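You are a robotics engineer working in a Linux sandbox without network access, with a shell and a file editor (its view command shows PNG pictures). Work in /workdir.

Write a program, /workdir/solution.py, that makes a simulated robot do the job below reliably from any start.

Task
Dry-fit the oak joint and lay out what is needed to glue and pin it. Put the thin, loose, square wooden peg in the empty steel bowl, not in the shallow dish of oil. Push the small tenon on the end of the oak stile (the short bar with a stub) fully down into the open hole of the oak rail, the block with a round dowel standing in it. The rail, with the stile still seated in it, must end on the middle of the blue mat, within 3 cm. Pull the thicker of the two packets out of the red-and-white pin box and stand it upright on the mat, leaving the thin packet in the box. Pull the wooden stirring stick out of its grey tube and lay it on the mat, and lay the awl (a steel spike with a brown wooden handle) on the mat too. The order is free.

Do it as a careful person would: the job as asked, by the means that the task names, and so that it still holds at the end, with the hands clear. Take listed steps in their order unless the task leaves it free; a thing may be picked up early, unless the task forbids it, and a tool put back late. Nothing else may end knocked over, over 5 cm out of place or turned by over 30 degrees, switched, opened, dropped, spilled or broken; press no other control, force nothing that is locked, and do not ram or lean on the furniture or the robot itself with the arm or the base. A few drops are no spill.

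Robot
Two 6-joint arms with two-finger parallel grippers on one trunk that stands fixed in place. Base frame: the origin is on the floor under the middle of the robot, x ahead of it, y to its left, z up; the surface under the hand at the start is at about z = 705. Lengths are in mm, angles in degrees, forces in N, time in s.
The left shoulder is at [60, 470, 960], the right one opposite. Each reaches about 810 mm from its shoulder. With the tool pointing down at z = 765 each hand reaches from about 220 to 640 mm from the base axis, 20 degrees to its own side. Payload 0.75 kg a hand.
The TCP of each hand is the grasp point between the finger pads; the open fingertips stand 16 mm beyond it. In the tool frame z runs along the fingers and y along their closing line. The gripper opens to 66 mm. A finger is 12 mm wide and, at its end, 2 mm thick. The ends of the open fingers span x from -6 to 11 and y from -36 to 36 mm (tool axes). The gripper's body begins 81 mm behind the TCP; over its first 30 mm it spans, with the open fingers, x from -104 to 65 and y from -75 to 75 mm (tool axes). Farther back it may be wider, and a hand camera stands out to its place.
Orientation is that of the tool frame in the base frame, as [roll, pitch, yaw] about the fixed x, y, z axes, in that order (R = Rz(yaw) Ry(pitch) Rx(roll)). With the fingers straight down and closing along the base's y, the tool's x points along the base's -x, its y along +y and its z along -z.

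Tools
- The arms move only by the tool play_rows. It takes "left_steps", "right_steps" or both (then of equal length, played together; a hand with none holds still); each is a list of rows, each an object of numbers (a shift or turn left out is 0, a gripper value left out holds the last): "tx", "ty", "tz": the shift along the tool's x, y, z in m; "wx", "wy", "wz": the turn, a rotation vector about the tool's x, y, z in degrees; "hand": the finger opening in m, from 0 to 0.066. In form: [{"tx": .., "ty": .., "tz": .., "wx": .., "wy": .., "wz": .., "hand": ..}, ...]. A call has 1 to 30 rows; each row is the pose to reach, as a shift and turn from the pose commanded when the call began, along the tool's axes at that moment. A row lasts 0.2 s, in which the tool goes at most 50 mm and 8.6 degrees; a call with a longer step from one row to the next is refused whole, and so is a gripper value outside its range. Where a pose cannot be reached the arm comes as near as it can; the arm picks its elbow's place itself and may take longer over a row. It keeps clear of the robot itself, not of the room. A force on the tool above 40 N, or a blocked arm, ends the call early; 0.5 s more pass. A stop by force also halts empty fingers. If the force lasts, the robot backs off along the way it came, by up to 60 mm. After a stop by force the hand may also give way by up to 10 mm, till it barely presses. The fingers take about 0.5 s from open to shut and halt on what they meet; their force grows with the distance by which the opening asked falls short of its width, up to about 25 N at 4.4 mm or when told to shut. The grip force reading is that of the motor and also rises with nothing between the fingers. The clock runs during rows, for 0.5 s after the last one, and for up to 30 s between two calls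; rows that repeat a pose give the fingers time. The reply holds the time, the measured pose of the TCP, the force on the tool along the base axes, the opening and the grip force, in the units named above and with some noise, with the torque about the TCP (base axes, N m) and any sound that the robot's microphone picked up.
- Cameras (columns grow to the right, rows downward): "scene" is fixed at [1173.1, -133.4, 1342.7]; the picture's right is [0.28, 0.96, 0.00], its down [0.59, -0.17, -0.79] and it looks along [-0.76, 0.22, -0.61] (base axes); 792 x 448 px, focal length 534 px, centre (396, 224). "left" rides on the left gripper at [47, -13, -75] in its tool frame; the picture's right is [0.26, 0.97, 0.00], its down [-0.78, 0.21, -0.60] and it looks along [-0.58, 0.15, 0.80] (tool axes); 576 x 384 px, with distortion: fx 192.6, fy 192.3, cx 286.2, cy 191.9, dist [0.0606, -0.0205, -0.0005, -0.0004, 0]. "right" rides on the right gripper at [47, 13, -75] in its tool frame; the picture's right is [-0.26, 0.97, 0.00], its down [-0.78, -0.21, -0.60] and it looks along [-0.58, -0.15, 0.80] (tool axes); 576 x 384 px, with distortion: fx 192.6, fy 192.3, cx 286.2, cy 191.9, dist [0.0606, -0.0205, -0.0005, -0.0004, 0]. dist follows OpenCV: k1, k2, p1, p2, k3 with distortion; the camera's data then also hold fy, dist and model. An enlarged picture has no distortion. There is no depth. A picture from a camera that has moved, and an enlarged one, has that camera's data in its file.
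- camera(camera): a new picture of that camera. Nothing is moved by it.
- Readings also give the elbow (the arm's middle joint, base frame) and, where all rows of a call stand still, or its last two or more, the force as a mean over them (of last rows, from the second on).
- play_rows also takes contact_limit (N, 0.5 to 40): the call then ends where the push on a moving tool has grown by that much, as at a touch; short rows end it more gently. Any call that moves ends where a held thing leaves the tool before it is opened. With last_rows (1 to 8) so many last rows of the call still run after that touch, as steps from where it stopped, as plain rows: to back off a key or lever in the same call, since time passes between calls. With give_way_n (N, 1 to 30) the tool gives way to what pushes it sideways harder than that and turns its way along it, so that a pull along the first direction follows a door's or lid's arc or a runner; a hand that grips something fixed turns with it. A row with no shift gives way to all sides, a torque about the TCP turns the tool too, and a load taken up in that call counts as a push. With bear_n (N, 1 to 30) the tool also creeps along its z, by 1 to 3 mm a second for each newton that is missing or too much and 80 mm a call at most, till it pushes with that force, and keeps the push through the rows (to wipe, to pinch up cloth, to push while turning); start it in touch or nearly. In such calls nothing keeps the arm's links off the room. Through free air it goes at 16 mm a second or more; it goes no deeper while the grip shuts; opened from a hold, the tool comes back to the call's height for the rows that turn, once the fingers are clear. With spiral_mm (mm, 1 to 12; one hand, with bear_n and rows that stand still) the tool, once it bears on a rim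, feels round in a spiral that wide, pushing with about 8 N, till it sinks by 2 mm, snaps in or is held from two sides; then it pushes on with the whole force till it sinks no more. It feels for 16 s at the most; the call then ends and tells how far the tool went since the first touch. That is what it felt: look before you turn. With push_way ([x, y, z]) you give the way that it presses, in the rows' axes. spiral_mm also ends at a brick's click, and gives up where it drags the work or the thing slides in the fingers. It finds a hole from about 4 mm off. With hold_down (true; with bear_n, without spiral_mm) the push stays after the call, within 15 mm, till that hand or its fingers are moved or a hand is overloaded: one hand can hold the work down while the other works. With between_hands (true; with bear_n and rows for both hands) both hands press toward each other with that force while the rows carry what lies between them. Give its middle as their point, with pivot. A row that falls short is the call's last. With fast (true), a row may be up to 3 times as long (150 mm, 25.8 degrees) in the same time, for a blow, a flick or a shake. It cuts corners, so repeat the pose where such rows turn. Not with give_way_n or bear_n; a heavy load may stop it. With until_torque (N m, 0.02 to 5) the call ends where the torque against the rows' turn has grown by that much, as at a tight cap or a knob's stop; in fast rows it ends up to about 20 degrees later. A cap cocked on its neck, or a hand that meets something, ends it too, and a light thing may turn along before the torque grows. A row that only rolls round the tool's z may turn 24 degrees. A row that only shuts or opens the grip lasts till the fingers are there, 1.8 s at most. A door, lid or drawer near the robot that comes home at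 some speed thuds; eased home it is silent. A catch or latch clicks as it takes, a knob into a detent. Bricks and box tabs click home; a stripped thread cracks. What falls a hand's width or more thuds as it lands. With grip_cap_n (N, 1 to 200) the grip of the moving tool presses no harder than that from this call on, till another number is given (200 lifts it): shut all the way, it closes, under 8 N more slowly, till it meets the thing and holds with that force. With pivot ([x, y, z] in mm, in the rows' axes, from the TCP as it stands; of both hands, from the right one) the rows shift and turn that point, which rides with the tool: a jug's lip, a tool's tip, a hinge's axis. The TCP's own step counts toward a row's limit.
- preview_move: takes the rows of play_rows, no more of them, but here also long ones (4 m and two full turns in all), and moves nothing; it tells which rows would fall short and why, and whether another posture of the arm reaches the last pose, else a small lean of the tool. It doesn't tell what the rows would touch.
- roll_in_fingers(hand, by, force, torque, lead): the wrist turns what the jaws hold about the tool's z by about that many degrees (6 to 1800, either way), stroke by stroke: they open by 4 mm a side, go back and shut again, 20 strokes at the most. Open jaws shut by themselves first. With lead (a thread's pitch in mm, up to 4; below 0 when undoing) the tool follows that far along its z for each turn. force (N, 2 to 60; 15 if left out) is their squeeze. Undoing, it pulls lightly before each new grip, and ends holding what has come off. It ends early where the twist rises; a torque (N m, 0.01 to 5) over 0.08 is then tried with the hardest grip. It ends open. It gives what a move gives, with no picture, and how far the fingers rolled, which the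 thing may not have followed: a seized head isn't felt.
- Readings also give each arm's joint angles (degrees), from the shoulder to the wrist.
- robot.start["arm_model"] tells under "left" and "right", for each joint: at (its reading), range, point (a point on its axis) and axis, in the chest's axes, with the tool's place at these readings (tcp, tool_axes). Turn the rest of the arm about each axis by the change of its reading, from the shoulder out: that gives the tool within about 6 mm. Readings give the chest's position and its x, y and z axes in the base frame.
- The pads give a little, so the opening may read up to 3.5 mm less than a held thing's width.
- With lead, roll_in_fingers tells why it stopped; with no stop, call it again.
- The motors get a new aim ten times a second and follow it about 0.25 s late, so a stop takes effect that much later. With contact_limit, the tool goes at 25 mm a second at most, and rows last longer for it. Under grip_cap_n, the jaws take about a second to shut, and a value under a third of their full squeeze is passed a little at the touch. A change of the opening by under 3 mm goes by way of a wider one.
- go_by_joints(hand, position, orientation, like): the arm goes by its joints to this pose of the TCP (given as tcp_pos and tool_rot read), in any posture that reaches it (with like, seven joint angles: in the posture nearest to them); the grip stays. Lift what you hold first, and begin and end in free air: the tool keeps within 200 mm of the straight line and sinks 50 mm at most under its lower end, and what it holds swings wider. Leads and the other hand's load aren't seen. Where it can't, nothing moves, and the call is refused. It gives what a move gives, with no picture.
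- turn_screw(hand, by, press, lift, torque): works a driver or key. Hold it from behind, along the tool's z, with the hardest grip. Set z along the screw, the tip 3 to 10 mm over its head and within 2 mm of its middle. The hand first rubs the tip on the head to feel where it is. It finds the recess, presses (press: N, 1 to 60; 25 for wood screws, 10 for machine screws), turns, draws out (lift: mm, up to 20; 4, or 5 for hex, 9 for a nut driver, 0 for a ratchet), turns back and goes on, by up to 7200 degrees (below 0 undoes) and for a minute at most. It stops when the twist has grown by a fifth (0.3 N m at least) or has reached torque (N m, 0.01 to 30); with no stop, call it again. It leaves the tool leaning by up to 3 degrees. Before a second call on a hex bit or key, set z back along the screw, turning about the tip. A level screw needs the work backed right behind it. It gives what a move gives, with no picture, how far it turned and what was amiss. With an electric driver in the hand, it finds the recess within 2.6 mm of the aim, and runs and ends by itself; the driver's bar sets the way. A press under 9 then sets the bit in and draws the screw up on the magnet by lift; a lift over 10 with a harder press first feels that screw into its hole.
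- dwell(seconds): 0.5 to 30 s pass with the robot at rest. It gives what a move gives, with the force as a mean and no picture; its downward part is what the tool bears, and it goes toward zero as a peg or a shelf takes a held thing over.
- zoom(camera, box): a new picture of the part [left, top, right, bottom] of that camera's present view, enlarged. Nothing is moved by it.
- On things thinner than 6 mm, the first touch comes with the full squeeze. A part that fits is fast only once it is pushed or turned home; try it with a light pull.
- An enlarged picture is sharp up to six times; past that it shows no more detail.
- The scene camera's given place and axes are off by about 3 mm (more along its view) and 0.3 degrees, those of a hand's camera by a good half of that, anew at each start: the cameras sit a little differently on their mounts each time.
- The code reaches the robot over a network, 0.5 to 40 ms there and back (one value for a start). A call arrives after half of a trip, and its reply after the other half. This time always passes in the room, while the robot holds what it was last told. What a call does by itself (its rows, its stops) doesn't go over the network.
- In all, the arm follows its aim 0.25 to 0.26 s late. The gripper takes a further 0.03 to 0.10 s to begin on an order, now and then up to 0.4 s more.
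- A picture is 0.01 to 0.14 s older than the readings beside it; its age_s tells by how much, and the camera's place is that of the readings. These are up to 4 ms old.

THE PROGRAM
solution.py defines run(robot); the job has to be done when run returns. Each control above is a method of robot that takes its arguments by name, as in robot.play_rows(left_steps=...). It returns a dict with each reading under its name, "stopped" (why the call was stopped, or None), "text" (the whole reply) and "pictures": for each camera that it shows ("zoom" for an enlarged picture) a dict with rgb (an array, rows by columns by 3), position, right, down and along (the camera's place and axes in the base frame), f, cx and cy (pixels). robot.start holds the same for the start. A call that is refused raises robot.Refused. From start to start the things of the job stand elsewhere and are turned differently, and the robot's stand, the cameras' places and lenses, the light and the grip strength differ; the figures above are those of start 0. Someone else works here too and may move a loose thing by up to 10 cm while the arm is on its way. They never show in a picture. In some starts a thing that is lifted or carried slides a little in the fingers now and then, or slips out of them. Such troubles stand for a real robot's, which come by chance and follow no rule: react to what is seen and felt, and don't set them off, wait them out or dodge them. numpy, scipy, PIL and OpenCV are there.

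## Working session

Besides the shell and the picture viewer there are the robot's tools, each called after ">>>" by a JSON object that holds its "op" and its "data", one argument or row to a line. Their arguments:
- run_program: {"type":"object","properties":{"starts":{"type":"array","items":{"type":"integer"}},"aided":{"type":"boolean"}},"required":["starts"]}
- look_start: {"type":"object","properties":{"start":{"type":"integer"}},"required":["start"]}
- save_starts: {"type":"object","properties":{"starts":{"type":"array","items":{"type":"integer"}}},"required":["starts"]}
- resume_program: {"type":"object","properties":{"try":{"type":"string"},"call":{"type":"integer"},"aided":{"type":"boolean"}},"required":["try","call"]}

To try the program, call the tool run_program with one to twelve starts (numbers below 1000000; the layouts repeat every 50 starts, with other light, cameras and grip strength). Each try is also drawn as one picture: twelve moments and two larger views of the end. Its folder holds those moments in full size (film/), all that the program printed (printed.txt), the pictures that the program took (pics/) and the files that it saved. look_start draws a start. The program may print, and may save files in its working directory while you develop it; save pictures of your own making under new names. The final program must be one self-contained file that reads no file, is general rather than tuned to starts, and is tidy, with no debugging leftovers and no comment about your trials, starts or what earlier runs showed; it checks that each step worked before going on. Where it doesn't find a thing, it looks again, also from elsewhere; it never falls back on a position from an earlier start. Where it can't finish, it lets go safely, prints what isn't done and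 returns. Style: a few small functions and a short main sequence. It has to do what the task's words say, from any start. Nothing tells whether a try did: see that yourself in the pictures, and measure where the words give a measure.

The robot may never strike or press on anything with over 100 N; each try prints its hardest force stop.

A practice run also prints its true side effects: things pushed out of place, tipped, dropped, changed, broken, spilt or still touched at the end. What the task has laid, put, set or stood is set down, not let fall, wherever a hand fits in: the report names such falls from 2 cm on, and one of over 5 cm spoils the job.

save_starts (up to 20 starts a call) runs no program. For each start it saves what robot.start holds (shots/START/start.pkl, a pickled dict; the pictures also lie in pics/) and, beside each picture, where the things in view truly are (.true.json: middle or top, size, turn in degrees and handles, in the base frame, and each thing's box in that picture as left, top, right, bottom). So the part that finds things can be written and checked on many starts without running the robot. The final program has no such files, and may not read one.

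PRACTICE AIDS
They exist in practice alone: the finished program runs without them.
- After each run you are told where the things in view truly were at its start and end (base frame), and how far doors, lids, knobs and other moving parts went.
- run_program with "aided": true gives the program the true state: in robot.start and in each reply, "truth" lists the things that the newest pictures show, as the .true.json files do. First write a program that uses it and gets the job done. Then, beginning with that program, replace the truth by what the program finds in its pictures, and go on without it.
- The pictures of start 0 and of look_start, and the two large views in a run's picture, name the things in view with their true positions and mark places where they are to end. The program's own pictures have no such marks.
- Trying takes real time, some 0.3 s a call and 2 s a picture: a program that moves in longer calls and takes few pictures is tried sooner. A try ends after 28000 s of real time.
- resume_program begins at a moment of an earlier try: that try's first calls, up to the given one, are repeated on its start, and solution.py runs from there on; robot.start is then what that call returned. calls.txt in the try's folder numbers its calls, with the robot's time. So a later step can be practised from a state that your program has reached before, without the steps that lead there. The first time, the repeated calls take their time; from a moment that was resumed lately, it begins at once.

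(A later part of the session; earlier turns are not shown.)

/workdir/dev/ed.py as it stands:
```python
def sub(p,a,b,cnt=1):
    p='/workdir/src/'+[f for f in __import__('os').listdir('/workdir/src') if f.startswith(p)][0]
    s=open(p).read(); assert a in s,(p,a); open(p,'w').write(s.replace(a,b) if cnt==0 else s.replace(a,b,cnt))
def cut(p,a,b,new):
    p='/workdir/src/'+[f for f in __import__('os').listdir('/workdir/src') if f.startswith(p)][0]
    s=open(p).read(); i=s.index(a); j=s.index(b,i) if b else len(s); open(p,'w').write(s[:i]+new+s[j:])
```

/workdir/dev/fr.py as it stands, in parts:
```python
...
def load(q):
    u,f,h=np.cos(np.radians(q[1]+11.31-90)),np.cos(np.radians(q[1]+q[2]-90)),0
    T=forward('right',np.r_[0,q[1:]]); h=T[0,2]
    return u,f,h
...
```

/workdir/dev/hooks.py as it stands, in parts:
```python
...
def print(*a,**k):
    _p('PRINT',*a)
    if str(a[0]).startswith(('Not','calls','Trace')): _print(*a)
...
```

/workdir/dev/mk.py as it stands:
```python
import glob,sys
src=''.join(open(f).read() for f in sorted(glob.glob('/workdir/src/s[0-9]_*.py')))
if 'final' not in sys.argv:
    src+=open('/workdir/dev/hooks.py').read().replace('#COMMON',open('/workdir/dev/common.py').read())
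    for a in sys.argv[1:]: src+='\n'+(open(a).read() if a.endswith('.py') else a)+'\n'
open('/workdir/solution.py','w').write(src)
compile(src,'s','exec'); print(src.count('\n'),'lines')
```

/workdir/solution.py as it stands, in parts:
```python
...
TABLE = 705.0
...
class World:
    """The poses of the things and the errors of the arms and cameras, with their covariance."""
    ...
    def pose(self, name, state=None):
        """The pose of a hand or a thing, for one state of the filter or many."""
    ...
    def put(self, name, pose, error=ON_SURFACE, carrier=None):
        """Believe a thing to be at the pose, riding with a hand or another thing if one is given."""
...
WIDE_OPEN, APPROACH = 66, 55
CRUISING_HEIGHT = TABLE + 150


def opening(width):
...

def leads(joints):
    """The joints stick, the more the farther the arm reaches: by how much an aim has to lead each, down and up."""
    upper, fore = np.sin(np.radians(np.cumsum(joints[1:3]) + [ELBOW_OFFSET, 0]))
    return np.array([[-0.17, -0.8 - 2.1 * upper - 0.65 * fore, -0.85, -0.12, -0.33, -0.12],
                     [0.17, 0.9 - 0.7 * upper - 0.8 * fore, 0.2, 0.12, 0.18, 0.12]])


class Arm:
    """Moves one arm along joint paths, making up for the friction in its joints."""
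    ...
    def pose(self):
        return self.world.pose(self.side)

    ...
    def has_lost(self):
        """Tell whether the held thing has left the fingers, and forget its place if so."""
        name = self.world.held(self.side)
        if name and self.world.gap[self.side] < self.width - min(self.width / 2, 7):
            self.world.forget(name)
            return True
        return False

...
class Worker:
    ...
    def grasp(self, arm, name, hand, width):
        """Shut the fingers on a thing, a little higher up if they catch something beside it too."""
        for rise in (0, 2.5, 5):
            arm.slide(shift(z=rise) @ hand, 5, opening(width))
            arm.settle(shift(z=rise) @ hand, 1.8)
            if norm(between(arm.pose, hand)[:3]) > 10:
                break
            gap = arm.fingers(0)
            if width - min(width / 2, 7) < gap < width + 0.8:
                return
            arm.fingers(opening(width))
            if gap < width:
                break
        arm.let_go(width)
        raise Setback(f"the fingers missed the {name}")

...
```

View /workdir/runs/026_start101/film.png

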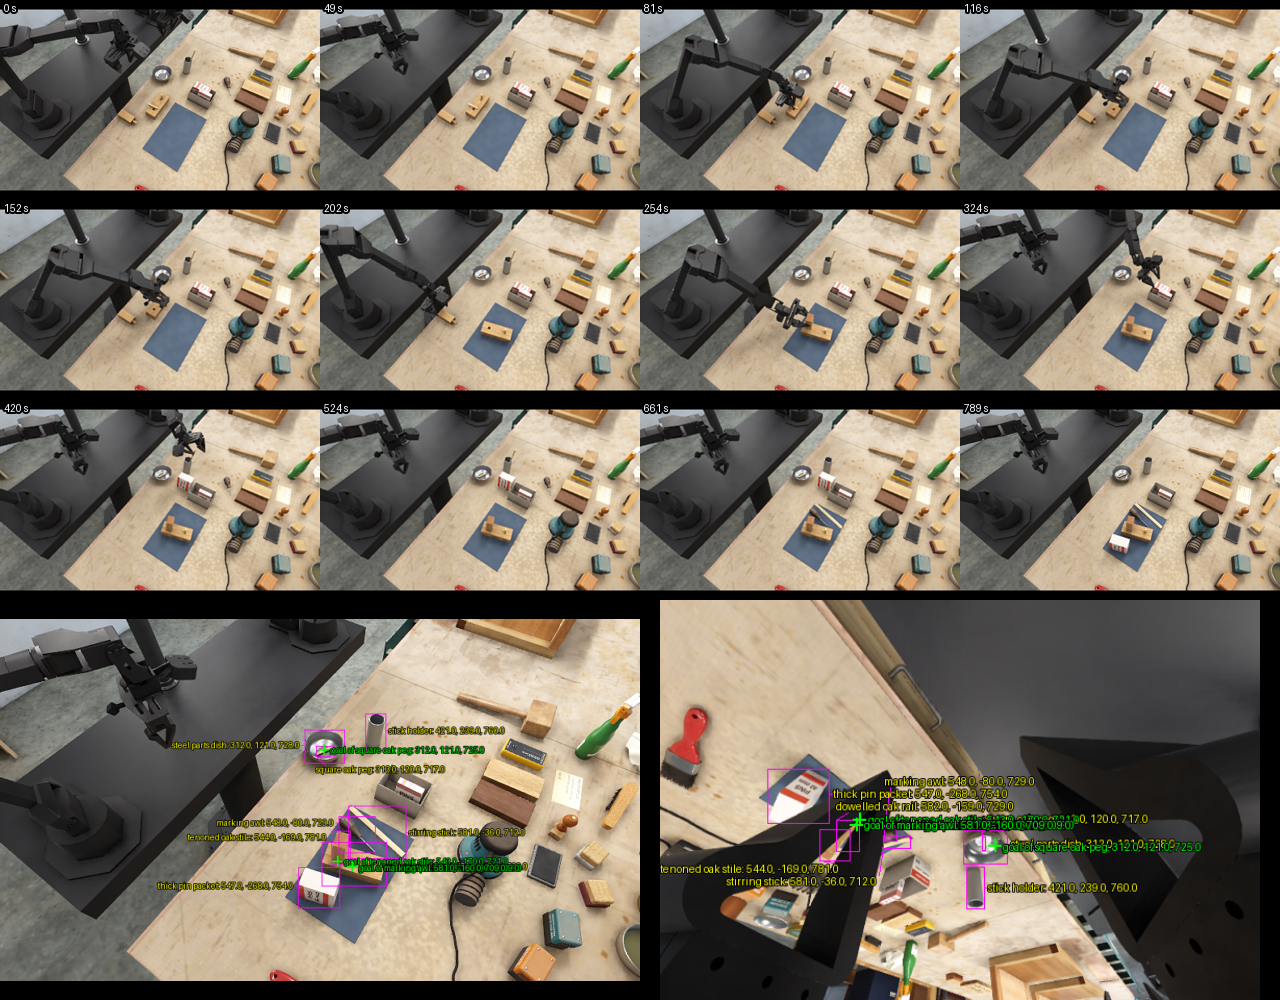

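```bash
cd /workdir/dev; export OMP_NUM_THREADS=1 OPENBLAS_NUM_THREADS=1; cat sh.py; cat tools.py | head -50; python3 - <<'E'
import pickle
for run,side,a,b in(('86','left',208,222),('84','right',338,349),('101','left',200,204)):
    L=pickle.load(open(f'/workdir/runs/026_start{run}/log.pkl','rb'))
    print(run,[(n,r[side+'_finger_gap']) for n,k,kw,r in L[a:b] if side+'_finger_gap' in r])
E
grep -E "GRIP awl|PLACE awl|PRINT|best awl" ../runs/026_start88/dbg.txt | cut -c1-170;  grep -E "GRIP awl|PLACE awl|PRINT|best awl" ../runs/026_start84/dbg.txt | cut -c1-170; ls ../runs/026_start101/o4[01]*  ../runs/026_start88/o33* ../runs/026_start84/o38*
```

```text
import sys,glob
from tools import *
run=sys.argv[1]; ims=[]
for n in sys.argv[3:]:
    f=glob.glob(f'/workdir/runs/{run}/o{int(n):03d}_*.jpg')[0]; im=cv2.imread(f)[...,::-1]; im=cv2.resize(im,(int(im.shape[1]*384/im.shape[0]),384),interpolation=cv2.INTER_AREA)[:,:680].copy(); cv2.putText(im,n,(5,18),0,.6,(255,0,0),2); ims.append(im)
sheet(ims,int(sys.argv[2]))
import json,pickle,cv2,numpy as np,glob,time
src=''.join(open(f).read() for f in sorted(glob.glob('/workdir/src/s[0-9]_*.py')))
open('/workdir/dev/S.py','w').write(src)
from S import *
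np.set_printoptions(precision=1,suppress=True,linewidth=170)
exec(open('/workdir/dev/common.py').read())
def sheet(ims,cols,name='z.png'):
    h=max(i.shape[0] for i in ims);w=max(i.shape[1] for i in ims)
    S=np.zeros((h*((len(ims)+cols-1)//cols),w*cols,3),np.uint8)
    for k,i in enumerate(ims): S[k//cols*h:k//cols*h+i.shape[0],k%cols*w:k%cols*w+i.shape[1]]=i
    cv2.imwrite('/workdir/pics/'+name,S[...,::-1])
def start_truth(s):
    return truth_poses([t for c in('scene','left','right') for t in json.load(open(f'/workdir/shots/{s}/pics/000_{c}.true.json'))['things']])
class Fake:
    def __init__(s,n): s.start=pickle.load(open(f'/workdir/shots/{n}/start.pkl','rb'))
    def camera(s,camera): return {'pictures':{camera:s.start['pictures'][camera]}}
def plot(pts,title='',size=(440,300)):
    """pts: (x,y,colour)"""
    im=np.full((size[1],size[0],3),255,np.uint8); P=np.array([p[:2] for p in pts]); lo,hi=P.min(0),P.max(0); lo,hi=lo-.05*(hi-lo),hi+.05*(hi-lo)
    f=lambda x,y:(int(35+(x-lo[0])/(hi[0]-lo[0])*(size[0]-40)),int(size[1]-18-(y-lo[1])/(hi[1]-lo[1])*(size[1]-25)))
    for a in(0,1):
        st=10**np.floor(np.log10((hi-lo)[a]/3)); st*=1 if (hi-lo)[a]/st<8 else 2 if (hi-lo)[a]/st<16 else 5
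        for v in np.arange(np.ceil(lo[a]/st),hi[a]/st)*st:
            p,q=(f(v,lo[1]),f(v,hi[1])) if a==0 else (f(lo[0],v),f(hi[0],v)); cv2.line(im,p,q,(215,215,215)); cv2.putText(im,f'{v:.4g}',(p[0]-10,p[1]+13) if a==0 else (1,p[1]+4),0,.36,(0,0,0))
    for x,y,c in pts: cv2.circle(im,f(x,y),2,c,-1)
    cv2.putText(im,title,(45,14),0,.5,(0,120,0)); return im
def load_pic(run,n):
    f=glob.glob(f'/workdir/runs/{run}/pics/{n:03d}_*.png')[0]; d=json.load(open(f[:-4]+'.json')); d['rgb']=cv2.imread(f)[...,::-1].copy(); return d
class Replay:
    """feeds a recorded run to a World"""
    def __init__(s,run):
        d=f'/workdir/runs/{run}/'; s.log=pickle.load(open(d+'log.pkl','rb')); s.start=pickle.load(open(d+'start.pkl','rb')); s.truth=truth_poses(s.start.get('truth',[])); s.fresh={}
    def camera(s,**k): return s.now
    zoom=camera
    def looks(s,w):
        for n,k,kw,r in s.log:
            s.n=n
            if 'left_tcp_pos' in r:
                w.read(r)
            if r.get('pictures') and k in('camera','zoom'):
                s.now={'pictures':{c:dict(p,rgb=cv2.imdecode(p['rgb'],1)) for c,p in r['pictures'].items()}}; s.fresh=truth_poses(r.get('truth',[])); s.truth.update(s.fresh)
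                yield kw['camera']
def rgb_of(v): return (np.clip(cv2.cvtColor(v.lab/np.float32([1,1.5,1.5]),cv2.COLOR_Lab2RGB),0,1)*255).astype(np.uint8)
def crop(v,T,name,size=300,r=85,bodies=()):
    c,d=v.project(T[:3,3]); k=size/2/(r*v.focal[0]/d); M=np.array([[k,0,size/2-k*c[0]],[0,k,size/2-k*c[1]]]); im=cv2.warpAffine(rgb_of(v),M,(size,size),flags=cv2.INTER_CUBIC)
    if name:
        sh=SHAPES[name]; P=apply(T,sh.edge[sh.outline(apply(inv(T),v.pose[None,:3,3]))[0]]); P=P[v.first_hit([(sh,T),*bodies],P-v.pose[:3,3])>.995]
        for u in v.project(P)[0]: cv2.circle(im,tuple(np.round(M@np.r_[u,1]).astype(int)),0,(0,255,0),-1)
    return im
G1=[f'007_start{s}' for s in (1,2,3,6,7,9,13,18,19,32)]
86 [(209, 4.7), (210, 4.7), (215, 4.7), (218, 4.7), (219, 4.7), (220, 65.6)]
84 [(341, 52.9), (342, 52.9), (343, 35.0), (344, 0.0), (345, 0.0), (346, 0.0), (347, 0.0), (348, 0.0), (349, 0.0)]
101 [(201, 0.2), (202, 0.2), (203, 0.2), (204, 0.2)]
[10 10s]   best awl 0.87 [593.8 291.9 720.1] 11 1.6s [-4.2 -9.1 -0.9]
[239 414s] GRIP awl left w 37 grace 0 [563.2 288.  728.7] lean 11 toward 11 x -169 q [20.5 49.3 78.9 -6.4 42.5 42.8] site [-32.5   0.    6.3] 4.7s
[247 434s]   best awl 0.29 [597.  280.3 720.2] 10 0.9s [-9.  41.3  5.2]
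[247 434s]   best awl 0.27 [594.9 279.5 720.1] 11 1.1s [-11.1  40.5   5.1]
[247 434s] PRINT the awl isn't to be seen 
[255 448s]   best awl 0.37 [551.8  93.8 720.1] 29 1.7s [ -73.2 -111.2    6.1]
[258 459s]   best awl 0.37 [832.  100.6 720.1] 65 2.4s [ 207.  -104.4    6.1]
[263 473s]   best awl 0.74 [618.9 194.6 720.1] -66 3.1s [ -6.1 -10.4   6.1]
[263 473s] GRIP awl left w 37 grace 0 [601.  234.2 730. ] lean 18 toward -66 x 114 q [ 17.5  57.6  62.6  20.4  48.2 -53.4] site [-43.5   0.    6.9] 2.9s
[280 503s] PLACE awl False 1 [350.  -90.  720.1] -60 hand [328.2 -52.  727.7] lean 18 toward -61 x 119 2.4s
[296 535s] GRIP awl right w 37 grace 0 [325.5 -52.2 728.7] lean 14 toward 87 x -59 q [ 54.5  43.3  92.5  14.8  31.9 -75. ] site [-48.3  -0.7   5.2] 0.9s
[314 564s] PLACE awl True 1 [ 646.1 -212.   724.1] 90 hand [ 643.2 -266.7  738.2] lean 21 toward 44 x 96 0.4s
[338 610s] PRINT calls 338 sim 610.1 cpu 292
[10 10s]   best awl 0.83 [642.7 320.7 720.1] -11 1.6s [-4.3 -5.3 -0.9]
[56 126s] PRINT the rail has moved 
[61 140s] PRINT the rail has moved 
[197 373s] PRINT the left arm was stopped: stopped in row 11 (left hand): the held thing left the tool; the commanded pose is now the measured one 
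[298 548s] GRIP awl left w 37 grace 0 [614.2 329.1 729.1] lean 20 toward -33 x 171 q [ 10.6  52.4  74.   13.4  37.7 -10.1] site [-33.5   0.9   6.9] 4.0s
[315 582s] PLACE awl False 1 [380.  -60.  720.1] -30 hand [352.6 -43.3 729.5] lean 19 toward -51 x 153 2.5s
[331 612s] GRIP awl right w 37 grace 0 [337.8 -38.5 728.7] lean 14 toward 118 x -28 q [  52.4   49.1   80.5   17.    46.6 -114. ] site [-48.3  -0.7   5.2] 3.0s
[344 641s] PRINT the awl has slipped out of the fingers 
[353 649s]   best awl 0.74 [400.8 -22.5 720.1] -40 1.6s [-1.2 -3.5  9.1]
[353 649s] GRIP awl right w 37 grace 0 [364.7   7.2 728.6] lean 14 toward 106 x -40 q [ 53.6  56.8  64.1  13.5  51.9 -96.9] site [-48.3  -0.7   5.2] 1.7s
[360 668s]   best awl 0.59 [400.5 -22.  719.9] -41 0.6s [-1.5 -3.   8.9]
[366 678s] PLACE awl True 1 [ 597.8 -255.8  724.1] 180 hand [ 646.5 -256.3  732.4] lean 17 toward 27 x 178 0.4s
[382 710s]   best awl 0.57 [ 599.2 -255.9  724.1] -180 0.6s [-3.8 -6.9  8.1]
[389 722s] PRINT calls 389 sim 721.7 cpu 349
../runs/026_start101/o402_scene.jpg
../runs/026_start101/o403_right.jpg
../runs/026_start101/o406_scene.jpg
../runs/026_start101/o407_right.jpg
../runs/026_start101/o408_right.jpg
../runs/026_start101/o409_scene.jpg
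../runs/026_start101/o410_right.jpg
../runs/026_start101/o412_scene.jpg
../runs/026_start101/o413_right.jpg
../runs/026_start101/o418_scene.jpg
../runs/026_start101/o419_right.jpg
../runs/026_start84/o381_scene.jpg
../runs/026_start84/o382_right.jpg
../runs/026_start84/o386_scene.jpg
../runs/026_start84/o387_scene.jpg
../runs/026_start84/o388_scene.jpg
../runs/026_start84/o389_scene.jpg
../runs/026_start88/o330_scene.jpg
../runs/026_start88/o331_right.jpg
../runs/026_start88/o335_scene.jpg
../runs/026_start88/o336_scene.jpg
../runs/026_start88/o337_scene.jpg
../runs/026_start88/o338_scene.jpg
```

```bash
cd /workdir; python3 - <<'E'
import cv2,glob,numpy as np,pickle
ims=[]
for run in('88','84'):
    im=cv2.imread(f'runs/026_start{run}/film.png'); ims.append(im[600:1000,:640])
    f=sorted(glob.glob(f'runs/026_start{run}/o*_scene.jpg'))[-2]; ims.append(cv2.resize(cv2.imread(f),(640,400)))
for run,n in(('101',417),('167',None)):
    L=pickle.load(open(f'runs/026_start{run}/log.pkl','rb'))
    P=[p for k,_,kw,r in L for p in (r.get('pictures') or {}).values() if kw.get('camera')=='scene']
    ims.append(cv2.resize(cv2.imdecode(P[-2]['rgb'],1)[...,::-1],(640,400)))
cv2.imwrite('pics/z.png',np.vstack([np.hstack(ims[i:i+2]) for i in(0,2,4)]))
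E
```

```text
(no output)
```

View /workdir/pics/z.png

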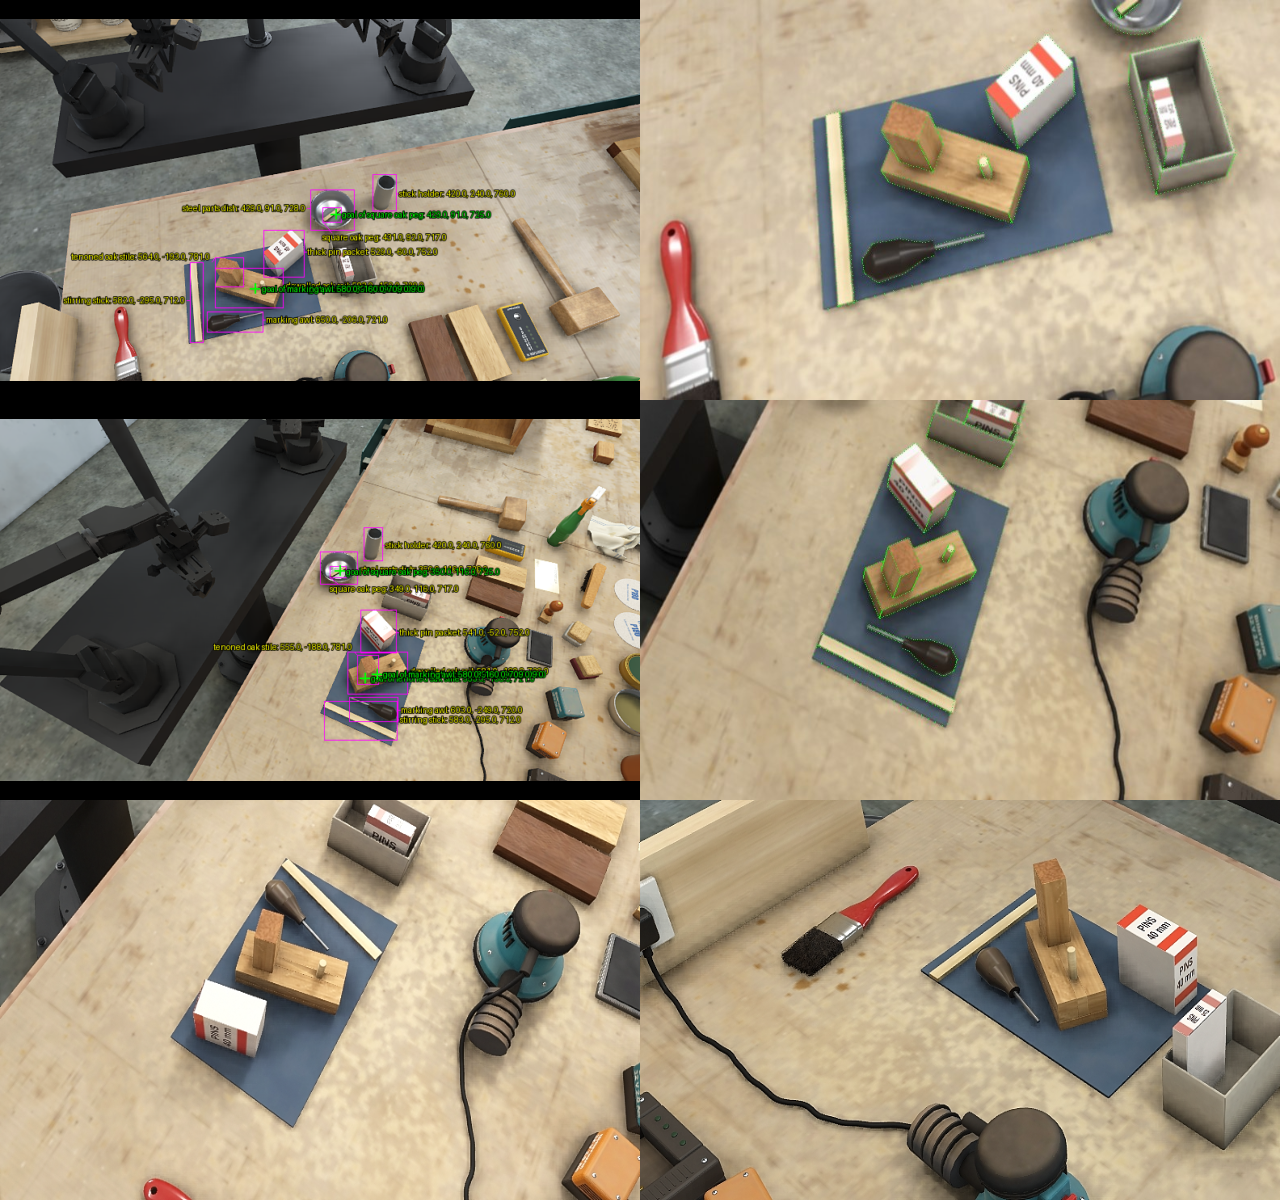

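```bash
cd /workdir/dev; export OMP_NUM_THREADS=1 OPENBLAS_NUM_THREADS=1; cat > e_tmp.py <<'E'
from ed import *
sub('s4','''CRUISING_HEIGHT = TABLE + 150
''','''CRUISING_HEIGHT = TABLE + 150
NARROWEST = {"stick": 6, "awl": 5}  # turned or slid in the fingers to this width, the thing is still held
''')
sub('s4','''def leads(joints):''','''def least_gap(width):
    """The narrowest that the fingers may read while they hold something so wide."""
    return width - min(width / 2, 7)


def leads(joints):''')
sub('s4','self.world.gap[self.side] < self.width - min(self.width / 2, 7):','self.world.gap[self.side] < least_gap(NARROWEST.get(name, self.width)):')
sub('s6','if width - min(width / 2, 7) < gap < width + 0.8:','if least_gap(NARROWEST[name] if name == "stick" else width) < gap < width + 0.8:')
E
python3 e_tmp.py && python3 mk.py final && cp -r ../src src_bak8; cd /workdir; diff <(cat dev/src_bak7/s*.py) solution.py; grep -nE "open\(|pickle|truth|imwrite|print\(|sleep" solution.py; python3 -m pyflakes solution.py 2>&1 | head; python3 - <<'E'
import pickle,types,solution as S
class F: start=pickle.load(open('/workdir/runs/026_start86/start.pkl','rb'))
w=S.World(F); a=S.Arm(w,'left')
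for name,width,gap in(('stick',16,4.7),('stick',16,0.1),('awl',37,0.0),('awl',37,20),('packet',44,0.2),('packet',44,41.5),('peg',10,8.5)):
    w.things={}; w.put(name,w.pose('left'),S.IN_FINGERS,'left'); a.width=width; w.gap['left']=gap; print(name,gap,'lost' if a.has_lost() else 'held')
E
rm -rf __pycache__
```

```text
1608 lines
892a893
> NARROWEST = {"stick": 6, "awl": 5}  # turned or slid in the fingers to this width, the thing is still held
898a900,904
> def least_gap(width):
>     """The narrowest that the fingers may read while they hold something so wide."""
>     return width - min(width / 2, 7)
> 
> 
1003c1009
<         if name and self.world.gap[self.side] < self.width - min(self.width / 2, 7):
---
>         if name and self.world.gap[self.side] < least_gap(NARROWEST.get(name, self.width)):
1429c1435
<             if width - min(width / 2, 7) < gap < width + 0.8:
---
>             if least_gap(NARROWEST[name] if name == "stick" else width) < gap < width + 0.8:
1608:        print(f"Not done: the {name} is not in its place", *worker.setbacks[name][-1:], sep="; ")
python3.13: No module named pyflakes
stick 4.7 held
stick 0.1 lost
awl 0.0 lost
awl 20 held
packet 0.2 lost
packet 41.5 held
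peg 8.5 held
```

>>> {"op": "run_program", "data": {
  "starts": [40,41,42],
  "aided": false
}}

```text
start 40: the program ran to its end; ended at 549 s after 313 calls; force stops 0; side effects: none; picture: runs/027_start40/film.png
truly, at the start (base frame, mm): square oak peg middle [332.0, -110.0, 750.0], turned -86.0 degrees; steel parts dish middle [305.0, 173.0, 728.0], turned 10.0 degrees; tenoned oak stile middle [322.0, -230.0, 720.0], turned -90.0 degrees; rail mortise top [343.0, -121.0, 717.0], turned -90.0 degrees; dowelled oak rail middle [343.0, -81.0, 725.0], turned -90.0 degrees; top side of the mat top [580.0, -160.0, 709.0], turned -90.0 degrees; thick pin packet middle [578.0, 114.0, 752.0], turned -90.0 degrees; stirring stick middle [435.0, 240.0, 808.0], turned -90.0 degrees; marking awl middle [560.0, 311.0, 725.0], turned -34.0 degrees; tight dowel middle [343.0, -41.0, 761.0], slid to 0.0 (shut 0.0, open 20.0); stick holder middle [420.0, 240.0, 760.0], turned -90.0 degrees; non-slip mat middle [580.0, -160.0, 707.0], turned -90.0 degrees; thin pin packet middle [610.0, 75.0, 763.0], turned -90.0 degrees; panel pin box middle [590.0, 100.0, 742.0], turned -90.0 degrees
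truly, at the end (base frame, mm): square oak peg middle [305.0, 170.0, 717.0], turned -16.0 degrees; steel parts dish middle [304.0, 170.0, 728.0], turned 9.0 degrees; tenoned oak stile middle [561.0, -194.0, 781.0], turned 60.0 degrees; rail mortise top [560.0, -194.0, 721.0], turned -120.0 degrees; dowelled oak rail middle [580.0, -160.0, 729.0], turned -120.0 degrees; top side of the mat top [580.0, -160.0, 709.0], turned -90.0 degrees; thick pin packet middle [519.0, -61.0, 752.0], turned -165.0 degrees; stirring stick middle [578.0, -295.0, 712.0], turned -90.0 degrees; marking awl middle [640.0, -207.0, 729.0], turned -15.0 degrees; stick holder middle [420.0, 240.0, 760.0], turned -90.0 degrees
truly, parts that move: tight dowel slides from 0 (shut) to 20 (open) mm: 0 at the start, 0 to 0 on the way, 0 at the end; abrasives drawer slides from 0 (shut) to 380 (open) mm: 0 at the start, 0 to 0 on the way, 0 at the end; marking drawer slides from 0 (shut) to 380 (open) mm: 0 at the start, 0 to 0 on the way, 0 at the end; tapes drawer slides from 0 (shut) to 380 (open) mm: 0 at the start, 0 to 0 on the way, 0 at the end; sander switch turns from -12 (shut) to 12 (open) degrees: -12 at the start, -12 to -12 on the way, -12 at the end

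start 41: the program ran to its end; ended at 567 s after 322 calls; force stops 0; side effects: none; picture: runs/027_start41/film.png
truly, at the start (base frame, mm): square oak peg middle [284.0, -102.0, 750.0], turned -86.0 degrees; steel parts dish middle [402.0, 86.0, 728.0], turned 166.0 degrees; tenoned oak stile middle [323.0, -230.0, 720.0], turned -90.0 degrees; rail mortise top [295.0, -113.0, 717.0], turned -90.0 degrees; dowelled oak rail middle [295.0, -73.0, 725.0], turned -90.0 degrees; top side of the mat top [580.0, -160.0, 709.0], turned -90.0 degrees; thick pin packet middle [578.0, 114.0, 752.0], turned -90.0 degrees; stirring stick middle [435.0, 240.0, 808.0], turned -90.0 degrees; marking awl middle [551.0, 275.0, 725.0], turned 95.0 degrees; tight dowel middle [295.0, -33.0, 761.0], slid to 0.0 (shut 0.0, open 20.0); stick holder middle [420.0, 240.0, 760.0], turned -90.0 degrees; non-slip mat middle [580.0, -160.0, 707.0], turned -90.0 degrees; thin pin packet middle [610.0, 75.0, 763.0], turned -90.0 degrees; panel pin box middle [590.0, 100.0, 742.0], turned -90.0 degrees
truly, at the end (base frame, mm): square oak peg middle [401.0, 85.0, 717.0], turned 153.0 degrees; steel parts dish middle [402.0, 85.0, 728.0], turned 165.0 degrees; tenoned oak stile middle [541.0, -158.0, 781.0], turned -180.0 degrees; rail mortise top [540.0, -158.0, 721.0], turned -180.0 degrees; dowelled oak rail middle [580.0, -158.0, 729.0], turned -180.0 degrees; top side of the mat top [581.0, -160.0, 709.0], turned -90.0 degrees; thick pin packet middle [542.0, -51.0, 752.0], turned -120.0 degrees; stirring stick middle [580.0, -293.0, 712.0], turned -90.0 degrees; marking awl middle [562.0, -242.0, 729.0], turned -90.0 degrees; stick holder middle [420.0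, 240.0, 760.0], turned -90.0 degrees
truly, parts that move: tight dowel slides from 0 (shut) to 20 (open) mm: 0 at the start, 0 to 0 on the way, 0 at the end; abrasives drawer slides from 0 (shut) to 380 (open) mm: 0 at the start, 0 to 0 on the way, 0 at the end; sander switch turns from -12 (shut) to 12 (open) degrees: -12 at the start, -12 to -12 on the way, -12 at the end; tapes drawer slides from 0 (shut) to 380 (open) mm: 0 at the start, 0 to 0 on the way, 0 at the end; moisture meter key slides from 0 (shut) to 2 (open) mm: -0 at the start, -0 to -0 on the way, -0 at the end

start 42: the program ran to its end; ended at 558 s after 306 calls; force stops 0; side effects: none; picture: runs/027_start42/film.png
truly, at the start (base frame, mm): square oak peg middle [382.0, -77.0, 750.0], turned -86.0 degrees; steel parts dish middle [311.0, 173.0, 728.0], turned -8.0 degrees; tenoned oak stile middle [322.0, -230.0, 720.0], turned -90.0 degrees; rail mortise top [393.0, -88.0, 717.0], turned -90.0 degrees; dowelled oak rail middle [393.0, -48.0, 725.0], turned -90.0 degrees; top side of the mat top [580.0, -160.0, 709.0], turned -90.0 degrees; thick pin packet middle [578.0, 114.0, 752.0], turned -90.0 degrees; stirring stick middle [435.0, 240.0, 808.0], turned -90.0 degrees; marking awl middle [517.0, 340.0, 725.0], turned 159.0 degrees; tight dowel middle [393.0, -8.0, 761.0], slid to 0.0 (shut 0.0, open 20.0); stick holder middle [420.0, 240.0, 760.0], turned -90.0 degrees; non-slip mat middle [580.0, -160.0, 707.0], turned -90.0 degrees; thin pin packet middle [610.0, 75.0, 763.0], turned -90.0 degrees; panel pin box middle [590.0, 100.0, 742.0], turned -90.0 degrees
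truly, at the end (base frame, mm): square oak peg middle [314.0, 172.0, 717.0], turned -17.0 degrees; steel parts dish middle [312.0, 172.0, 728.0], turned -10.0 degrees; tenoned oak stile middle [561.0, -192.0, 781.0], turned 61.0 degrees; rail mortise top [561.0, -193.0, 721.0], turned -120.0 degrees; dowelled oak rail middle [581.0, -158.0, 729.0], turned -120.0 degrees; top side of the mat top [580.0, -160.0, 709.0], turned -90.0 degrees; thick pin packet middle [521.0, -62.0, 752.0], turned -165.0 degrees; stirring stick middle [580.0, -295.0, 712.0], turned -90.0 degrees; marking awl middle [643.0, -206.0, 720.0], turned 167.0 degrees; stick holder middle [421.0, 240.0, 760.0], turned -90.0 degrees
truly, parts that move: tight dowel slides from 0 (shut) to 20 (open) mm: 0 at the start, 0 to 0 on the way, 0 at the end; abrasives drawer slides from 0 (shut) to 380 (open) mm: 0 at the start, 0 to 0 on the way, 0 at the end; tapes drawer slides from 0 (shut) to 380 (open) mm: 0 at the start, 0 to 0 on the way, 0 at the end; sander switch turns from -12 (shut) to 12 (open) degrees: -12 at the start, -12 to -12 on the way, -12 at the end; moisture meter key slides from 0 (shut) to 2 (open) mm: -0 at the start, -0 to -0 on the way, -0 at the end
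```

>>> {"op": "run_program", "data": {
  "starts": [43,44,45,46,47,48,49],
  "aided": false
}}

```text
start 43: the program ran to its end; ended at 676 s after 359 calls; force stops 0; side effects: none; picture: runs/028_start43/film.png
truly, at the start (base frame, mm): square oak peg middle [279.0, -88.0, 750.0], turned -86.0 degrees; steel parts dish middle [347.0, 132.0, 728.0], turned 86.0 degrees; tenoned oak stile middle [272.0, -180.0, 720.0], turned -90.0 degrees; rail mortise top [290.0, -99.0, 717.0], turned -90.0 degrees; dowelled oak rail middle [290.0, -59.0, 725.0], turned -90.0 degrees; top side of the mat top [530.0, -110.0, 709.0], turned -90.0 degrees; thick pin packet middle [528.0, 164.0, 752.0], turned -90.0 degrees; stirring stick middle [385.0, 290.0, 808.0], turned -90.0 degrees; marking awl middle [524.0, 296.0, 725.0], turned 118.0 degrees; tight dowel middle [290.0, -19.0, 761.0], slid to 0.0 (shut 0.0, open 20.0); stick holder middle [370.0, 290.0, 760.0], turned -90.0 degrees; thin pin packet middle [560.0, 125.0, 763.0], turned -90.0 degrees; panel pin box middle [540.0, 150.0, 742.0], turned -90.0 degrees; non-slip mat middle [530.0, -110.0, 707.0], turned -90.0 degrees
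truly, at the end (base frame, mm): square oak peg middle [348.0, 131.0, 717.0], turned 150.0 degrees; steel parts dish middle [347.0, 132.0, 728.0], turned 86.0 degrees; tenoned oak stile middle [510.0, -144.0, 781.0], turned 60.0 degrees; rail mortise top [509.0, -145.0, 721.0], turned -120.0 degrees; dowelled oak rail middle [529.0, -110.0, 729.0], turned -120.0 degrees; top side of the mat top [530.0, -110.0, 709.0], turned -90.0 degrees; thick pin packet middle [470.0, -12.0, 752.0], turned 180.0 degrees; stirring stick middle [535.0, -243.0, 712.0], turned -90.0 degrees; marking awl middle [593.0, -156.0, 729.0], turned -16.0 degrees; stick holder middle [371.0, 290.0, 760.0], turned -90.0 degrees
truly, parts that move: tight dowel slides from 0 (shut) to 20 (open) mm: 0 at the start, 0 to 0 on the way, 0 at the end; abrasives drawer slides from 0 (shut) to 380 (open) mm: 0 at the start, 0 to 0 on the way, 0 at the end; sander switch turns from -12 (shut) to 12 (open) degrees: -12 at the start, -12 to -12 on the way, -12 at the end; moisture meter key slides from 0 (shut) to 2 (open) mm: -0 at the start, -0 to -0 on the way, -0 at the end

start 44: the program ran to its end; ended at 592 s after 302 calls; force stops 0; side effects: none; picture: runs/028_start44/film.png
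truly, at the start (base frame, mm): square oak peg middle [422.0, -214.0, 750.0], turned -86.0 degrees; steel parts dish middle [324.0, 111.0, 728.0], turned -9.0 degrees; tenoned oak stile middle [322.0, -230.0, 720.0], turned -90.0 degrees; rail mortise top [433.0, -225.0, 717.0], turned -90.0 degrees; dowelled oak rail middle [433.0, -185.0, 725.0], turned -90.0 degrees; top side of the mat top [580.0, -160.0, 709.0], turned -90.0 degrees; thick pin packet middle [578.0, 114.0, 752.0], turned -90.0 degrees; stirring stick middle [435.0, 240.0, 808.0], turned -90.0 degrees; marking awl middle [611.0, 265.0, 725.0], turned 146.0 degrees; tight dowel middle [433.0, -145.0, 761.0], slid to 0.0 (shut 0.0, open 20.0); stick holder middle [420.0, 240.0, 760.0], turned -90.0 degrees; non-slip mat middle [580.0, -160.0, 707.0], turned -90.0 degrees; thin pin packet middle [610.0, 75.0, 763.0], turned -90.0 degrees; panel pin box middle [590.0, 100.0, 742.0], turned -90.0 degrees; glue brush middle [670.0, -460.0, 713.0], turned 8.0 degrees
truly, at the end (base frame, mm): square oak peg middle [326.0, 110.0, 717.0], turned -30.0 degrees; steel parts dish middle [324.0, 111.0, 728.0], turned -9.0 degrees; tenoned oak stile middle [563.0, -193.0, 781.0], turned 60.0 degrees; rail mortise top [562.0, -194.0, 721.0], turned -120.0 degrees; dowelled oak rail middle [582.0, -159.0, 729.0], turned -120.0 degrees; top side of the mat top [580.0, -160.0, 709.0], turned -90.0 degrees; thick pin packet middle [520.0, -61.0, 752.0], turned -165.0 degrees; stirring stick middle [581.0, -294.0, 712.0], turned -90.0 degrees; marking awl middle [637.0, -206.0, 728.0], turned -13.0 degrees; stick holder middle [421.0, 240.0, 760.0], turned -90.0 degrees
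truly, parts that move: tight dowel slides from 0 (shut) to 20 (open) mm: 0 at the start, 0 to 0 on the way, 0 at the end; abrasives drawer slides from 0 (shut) to 380 (open) mm: 0 at the start, 0 to 0 on the way, 0 at the end; marking drawer slides from 0 (shut) to 380 (open) mm: 0 at the start, 0 to 0 on the way, 0 at the end; tapes drawer slides from 0 (shut) to 380 (open) mm: 0 at the start, 0 to 0 on the way, 0 at the end; sander switch turns from -12 (shut) to 12 (open) degrees: -12 at the start, -12 to -12 on the way, -12 at the end; moisture meter key slides from 0 (shut) to 2 (open) mm: -0 at the start, -0 to -0 on the way, -0 at the end

start 45: the program ran to its end; ended at 666 s after 348 calls; force stops 0; side effects: none; picture: runs/028_start45/film.png
truly, at the start (base frame, mm): square oak peg middle [343.0, -150.0, 750.0], turned -86.0 degrees; steel parts dish middle [381.0, 126.0, 728.0], turned -175.0 degrees; tenoned oak stile middle [322.0, -230.0, 720.0], turned -90.0 degrees; rail mortise top [354.0, -161.0, 717.0], turned -90.0 degrees; dowelled oak rail middle [354.0, -121.0, 725.0], turned -90.0 degrees; top side of the mat top [580.0, -160.0, 709.0], turned -90.0 degrees; thick pin packet middle [578.0, 114.0, 752.0], turned -90.0 degrees; stirring stick middle [435.0, 240.0, 808.0], turned -90.0 degrees; marking awl middle [664.0, 252.0, 725.0], turned -53.0 degrees; stick holder middle [420.0, 240.0, 760.0], turned -90.0 degrees; tight dowel middle [354.0, -81.0, 761.0], slid to 0.0 (shut 0.0, open 20.0); thin pin packet middle [610.0, 75.0, 763.0], turned -90.0 degrees; panel pin box middle [590.0, 100.0, 742.0], turned -90.0 degrees; non-slip mat middle [580.0, -160.0, 707.0], turned -90.0 degrees
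truly, at the end (base frame, mm): square oak peg middle [380.0, 127.0, 717.0], turned -29.0 degrees; steel parts dish middle [381.0, 126.0, 728.0], turned -175.0 degrees; tenoned oak stile middle [561.0, -193.0, 781.0], turned 60.0 degrees; rail mortise top [560.0, -194.0, 721.0], turned -120.0 degrees; dowelled oak rail middle [580.0, -160.0, 729.0], turned -120.0 degrees; top side of the mat top [580.0, -160.0, 709.0], turned -90.0 degrees; thick pin packet middle [520.0, -61.0, 752.0], turned -165.0 degrees; stirring stick middle [582.0, -293.0, 712.0], turned -90.0 degrees; marking awl middle [648.0, -207.0, 729.0], turned -1.0 degrees; stick holder middle [420.0, 240.0, 760.0], turned -90.0 degrees
truly, parts that move: tight dowel slides from 0 (shut) to 20 (open) mm: 0 at the start, 0 to 0 on the way, 0 at the end; abrasives drawer slides from 0 (shut) to 380 (open) mm: 0 at the start, 0 to 0 on the way, 0 at the end; tapes drawer slides from 0 (shut) to 380 (open) mm: 0 at the start, 0 to 0 on the way, 0 at the end; sander switch turns from -12 (shut) to 12 (open) degrees: -12 at the start, -12 to -12 on the way, -12 at the end; moisture meter key slides from 0 (shut) to 2 (open) mm: -0 at the start, -0 to -0 on the way, -0 at the end

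start 46: the program ran to its end; ended at 606 s after 304 calls; force stops 0; side effects: none; picture: runs/028_start46/film.png
truly, at the start (base frame, mm): square oak peg middle [277.0, -144.0, 750.0], turned -86.0 degrees; steel parts dish middle [429.0, 64.0, 728.0], turned -149.0 degrees; tenoned oak stile middle [322.0, -280.0, 720.0], turned -90.0 degrees; rail mortise top [288.0, -155.0, 717.0], turned -90.0 degrees; dowelled oak rail middle [288.0, -115.0, 725.0], turned -90.0 degrees; top side of the mat top [580.0, -210.0, 709.0], turned -90.0 degrees; thick pin packet middle [578.0, 64.0, 752.0], turned -90.0 degrees; stirring stick middle [435.0, 190.0, 808.0], turned -90.0 degrees; marking awl middle [555.0, 284.0, 725.0], turned -37.0 degrees; tight dowel middle [288.0, -75.0, 761.0], slid to 0.0 (shut 0.0, open 20.0); stick holder middle [420.0, 190.0, 760.0], turned -90.0 degrees; non-slip mat middle [580.0, -210.0, 707.0], turned -90.0 degrees; thin pin packet middle [610.0, 25.0, 763.0], turned -90.0 degrees; panel pin box middle [590.0, 50.0, 742.0], turned -90.0 degrees
truly, at the end (base frame, mm): square oak peg middle [429.0, 65.0, 717.0], turned 117.0 degrees; steel parts dish middle [430.0, 64.0, 728.0], turned -149.0 degrees; tenoned oak stile middle [543.0, -210.0, 781.0], turned -180.0 degrees; rail mortise top [542.0, -210.0, 721.0], turned 180.0 degrees; dowelled oak rail middle [582.0, -210.0, 729.0], turned 180.0 degrees; top side of the mat top [580.0, -210.0, 709.0], turned -90.0 degrees; thick pin packet middle [541.0, -112.0, 752.0], turned -150.0 degrees; stirring stick middle [582.0, -344.0, 712.0], turned -90.0 degrees; marking awl middle [563.0, -302.0, 729.0], turned -91.0 degrees; stick holder middle [420.0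, 190.0, 760.0], turned -90.0 degrees
truly, parts that move: tight dowel slides from 0 (shut) to 20 (open) mm: 0 at the start, 0 to 0 on the way, 0 at the end; abrasives drawer slides from 0 (shut) to 380 (open) mm: 0 at the start, 0 to 0 on the way, 0 at the end; sander switch turns from -12 (shut) to 12 (open) degrees: -12 at the start, -12 to -12 on the way, -12 at the end; tapes drawer slides from 0 (shut) to 380 (open) mm: 0 at the start, 0 to 0 on the way, 0 at the end; moisture meter key slides from 0 (shut) to 2 (open) mm: -0 at the start, -0 to -0 on the way, -0 at the end

start 47: the program ran to its end; ended at 649 s after 342 calls; force stops 0; side effects: none; picture: runs/028_start47/film.png
truly, at the start (base frame, mm): square oak peg middle [462.0, -74.0, 750.0], turned -86.0 degrees; steel parts dish middle [379.0, 163.0, 728.0], turned -73.0 degrees; tenoned oak stile middle [372.0, -180.0, 720.0], turned -90.0 degrees; rail mortise top [473.0, -85.0, 717.0], turned -90.0 degrees; dowelled oak rail middle [473.0, -45.0, 725.0], turned -90.0 degrees; top side of the mat top [630.0, -110.0, 709.0], turned -90.0 degrees; thick pin packet middle [628.0, 164.0, 752.0], turned -90.0 degrees; stirring stick middle [485.0, 290.0, 808.0], turned -90.0 degrees; marking awl middle [638.0, 346.0, 725.0], turned 5.0 degrees; tight dowel middle [473.0, -5.0, 761.0], slid to 0.0 (shut 0.0, open 20.0); stick holder middle [470.0, 290.0, 760.0], turned -90.0 degrees; thin pin packet middle [660.0, 125.0, 763.0], turned -90.0 degrees; panel pin box middle [640.0, 150.0, 742.0], turned -90.0 degrees
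truly, at the end (base frame, mm): square oak peg middle [379.0, 163.0, 717.0], turned 50.0 degrees; steel parts dish middle [379.0, 163.0, 728.0], turned -73.0 degrees; tenoned oak stile middle [604.0, -138.0, 781.0], turned 135.0 degrees; rail mortise top [603.0, -138.0, 721.0], turned -135.0 degrees; dowelled oak rail middle [631.0, -110.0, 729.0], turned -135.0 degrees; top side of the mat top [630.0, -110.0, 709.0], turned -90.0 degrees; thick pin packet middle [589.0, -11.0, 752.0], turned -135.0 degrees; stirring stick middle [631.0, -245.0, 712.0], turned -90.0 degrees; marking awl middle [680.0, -165.0, 729.0], turned -31.0 degrees; stick holder middle [470.0, 290.0, 760.0], turned -90.0 degrees
truly, parts that move: tight dowel slides from 0 (shut) to 20 (open) mm: 0 at the start, 0 to 0 on the way, 0 at the end; abrasives drawer slides from 0 (shut) to 380 (open) mm: 0 at the start, 0 to 0 on the way, 0 at the end; tapes drawer slides from 0 (shut) to 380 (open) mm: 0 at the start, 0 to 0 on the way, 0 at the end; sander switch turns from -12 (shut) to 12 (open) degrees: -12 at the start, -12 to -12 on the way, -12 at the end

start 48: the program ran to its end; ended at 642 s after 342 calls; force stops 0; side effects: none; picture: runs/028_start48/film.png
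truly, at the start (base frame, mm): square oak peg middle [288.0, -142.0, 750.0], turned -86.0 degrees; steel parts dish middle [302.0, 191.0, 728.0], turned -167.0 degrees; tenoned oak stile middle [322.0, -230.0, 720.0], turned -90.0 degrees; rail mortise top [299.0, -153.0, 717.0], turned -90.0 degrees; dowelled oak rail middle [299.0, -113.0, 725.0], turned -90.0 degrees; top side of the mat top [580.0, -160.0, 709.0], turned -90.0 degrees; thick pin packet middle [578.0, 114.0, 752.0], turned -90.0 degrees; stirring stick middle [435.0, 240.0, 808.0], turned -90.0 degrees; marking awl middle [607.0, 245.0, 725.0], turned 174.0 degrees; stick holder middle [420.0, 240.0, 760.0], turned -90.0 degrees; tight dowel middle [299.0, -73.0, 761.0], slid to 0.0 (shut 0.0, open 20.0); thin pin packet middle [610.0, 75.0, 763.0], turned -90.0 degrees; panel pin box middle [590.0, 100.0, 742.0], turned -90.0 degrees; non-slip mat middle [580.0, -160.0, 707.0], turned -90.0 degrees
truly, at the end (base frame, mm): square oak peg middle [302.0, 191.0, 717.0], turned 44.0 degrees; steel parts dish middle [302.0, 191.0, 728.0], turned -167.0 degrees; tenoned oak stile middle [561.0, -193.0, 781.0], turned 60.0 degrees; rail mortise top [561.0, -194.0, 721.0], turned -120.0 degrees; dowelled oak rail middle [581.0, -160.0, 729.0], turned -120.0 degrees; thick pin packet middle [520.0, -60.0, 752.0], turned -165.0 degrees; stirring stick middle [580.0, -294.0, 712.0], turned -90.0 degrees; marking awl middle [643.0, -205.0, 729.0], turned -14.0 degrees; stick holder middle [420.0, 240.0, 760.0], turned -90.0 degrees
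truly, parts that move: tight dowel slides from 0 (shut) to 20 (open) mm: 0 at the start, 0 to 0 on the way, 0 at the end; abrasives drawer slides from 0 (shut) to 380 (open) mm: 0 at the start, 0 to 0 on the way, 0 at the end; tapes drawer slides from 0 (shut) to 380 (open) mm: 0 at the start, 0 to 0 on the way, 0 at the end; sander switch turns from -12 (shut) to 12 (open) degrees: -12 at the start, -12 to -12 on the way, -12 at the end; moisture meter key slides from 0 (shut) to 2 (open) mm: -0 at the start, -0 to -0 on the way, -0 at the end

start 49: the program ran to its end; ended at 599 s after 334 calls; force stops 1, the hardest at 40 N; side effects: none; picture: runs/028_start49/film.png
truly, at the start (base frame, mm): square oak peg middle [286.0, -111.0, 750.0], turned -86.0 degrees; steel parts dish middle [389.0, 92.0, 728.0], turned 77.0 degrees; tenoned oak stile middle [322.0, -230.0, 720.0], turned -90.0 degrees; rail mortise top [297.0, -122.0, 717.0], turned -90.0 degrees; dowelled oak rail middle [297.0, -82.0, 725.0], turned -90.0 degrees; top side of the mat top [580.0, -160.0, 709.0], turned -90.0 degrees; thick pin packet middle [578.0, 114.0, 752.0], turned -90.0 degrees; stirring stick middle [435.0, 240.0, 808.0], turned -90.0 degrees; marking awl middle [553.0, 274.0, 725.0], turned -81.0 degrees; stick holder middle [420.0, 240.0, 760.0], turned -90.0 degrees; tight dowel middle [297.0, -42.0, 761.0], slid to 0.0 (shut 0.0, open 20.0); thin pin packet middle [610.0, 75.0, 763.0], turned -90.0 degrees; panel pin box middle [590.0, 100.0, 742.0], turned -90.0 degrees; non-slip mat middle [580.0, -160.0, 707.0], turned -90.0 degrees
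truly, at the end (base frame, mm): square oak peg middle [390.0, 92.0, 717.0], turned 150.0 degrees; steel parts dish middle [389.0, 92.0, 728.0], turned 77.0 degrees; tenoned oak stile middle [561.0, -192.0, 781.0], turned 60.0 degrees; rail mortise top [561.0, -193.0, 721.0], turned -120.0 degrees; dowelled oak rail middle [581.0, -159.0, 729.0], turned -120.0 degrees; top side of the mat top [580.0, -160.0, 709.0], turned -90.0 degrees; thick pin packet middle [520.0, -58.0, 752.0], turned -165.0 degrees; stirring stick middle [582.0, -295.0, 712.0], turned -90.0 degrees; marking awl middle [600.0, -251.0, 729.0], turned 90.0 degrees; stick holder middle [420.0, 240.0, 760.0], turned -90.0 degrees
truly, parts that move: tight dowel slides from 0 (shut) to 20 (open) mm: 0 at the start, 0 to 0 on the way, 0 at the end; abrasives drawer slides from 0 (shut) to 380 (open) mm: 0 at the start, 0 to 0 on the way, 0 at the end; tapes drawer slides from 0 (shut) to 380 (open) mm: 0 at the start, 0 to 0 on the way, 0 at the end; sander switch turns from -12 (shut) to 12 (open) degrees: -12 at the start, -12 to -12 on the way, -12 at the end; moisture meter key slides from 0 (shut) to 2 (open) mm: -0 at the start, -0 to -0 on the way, -0 at the end
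```

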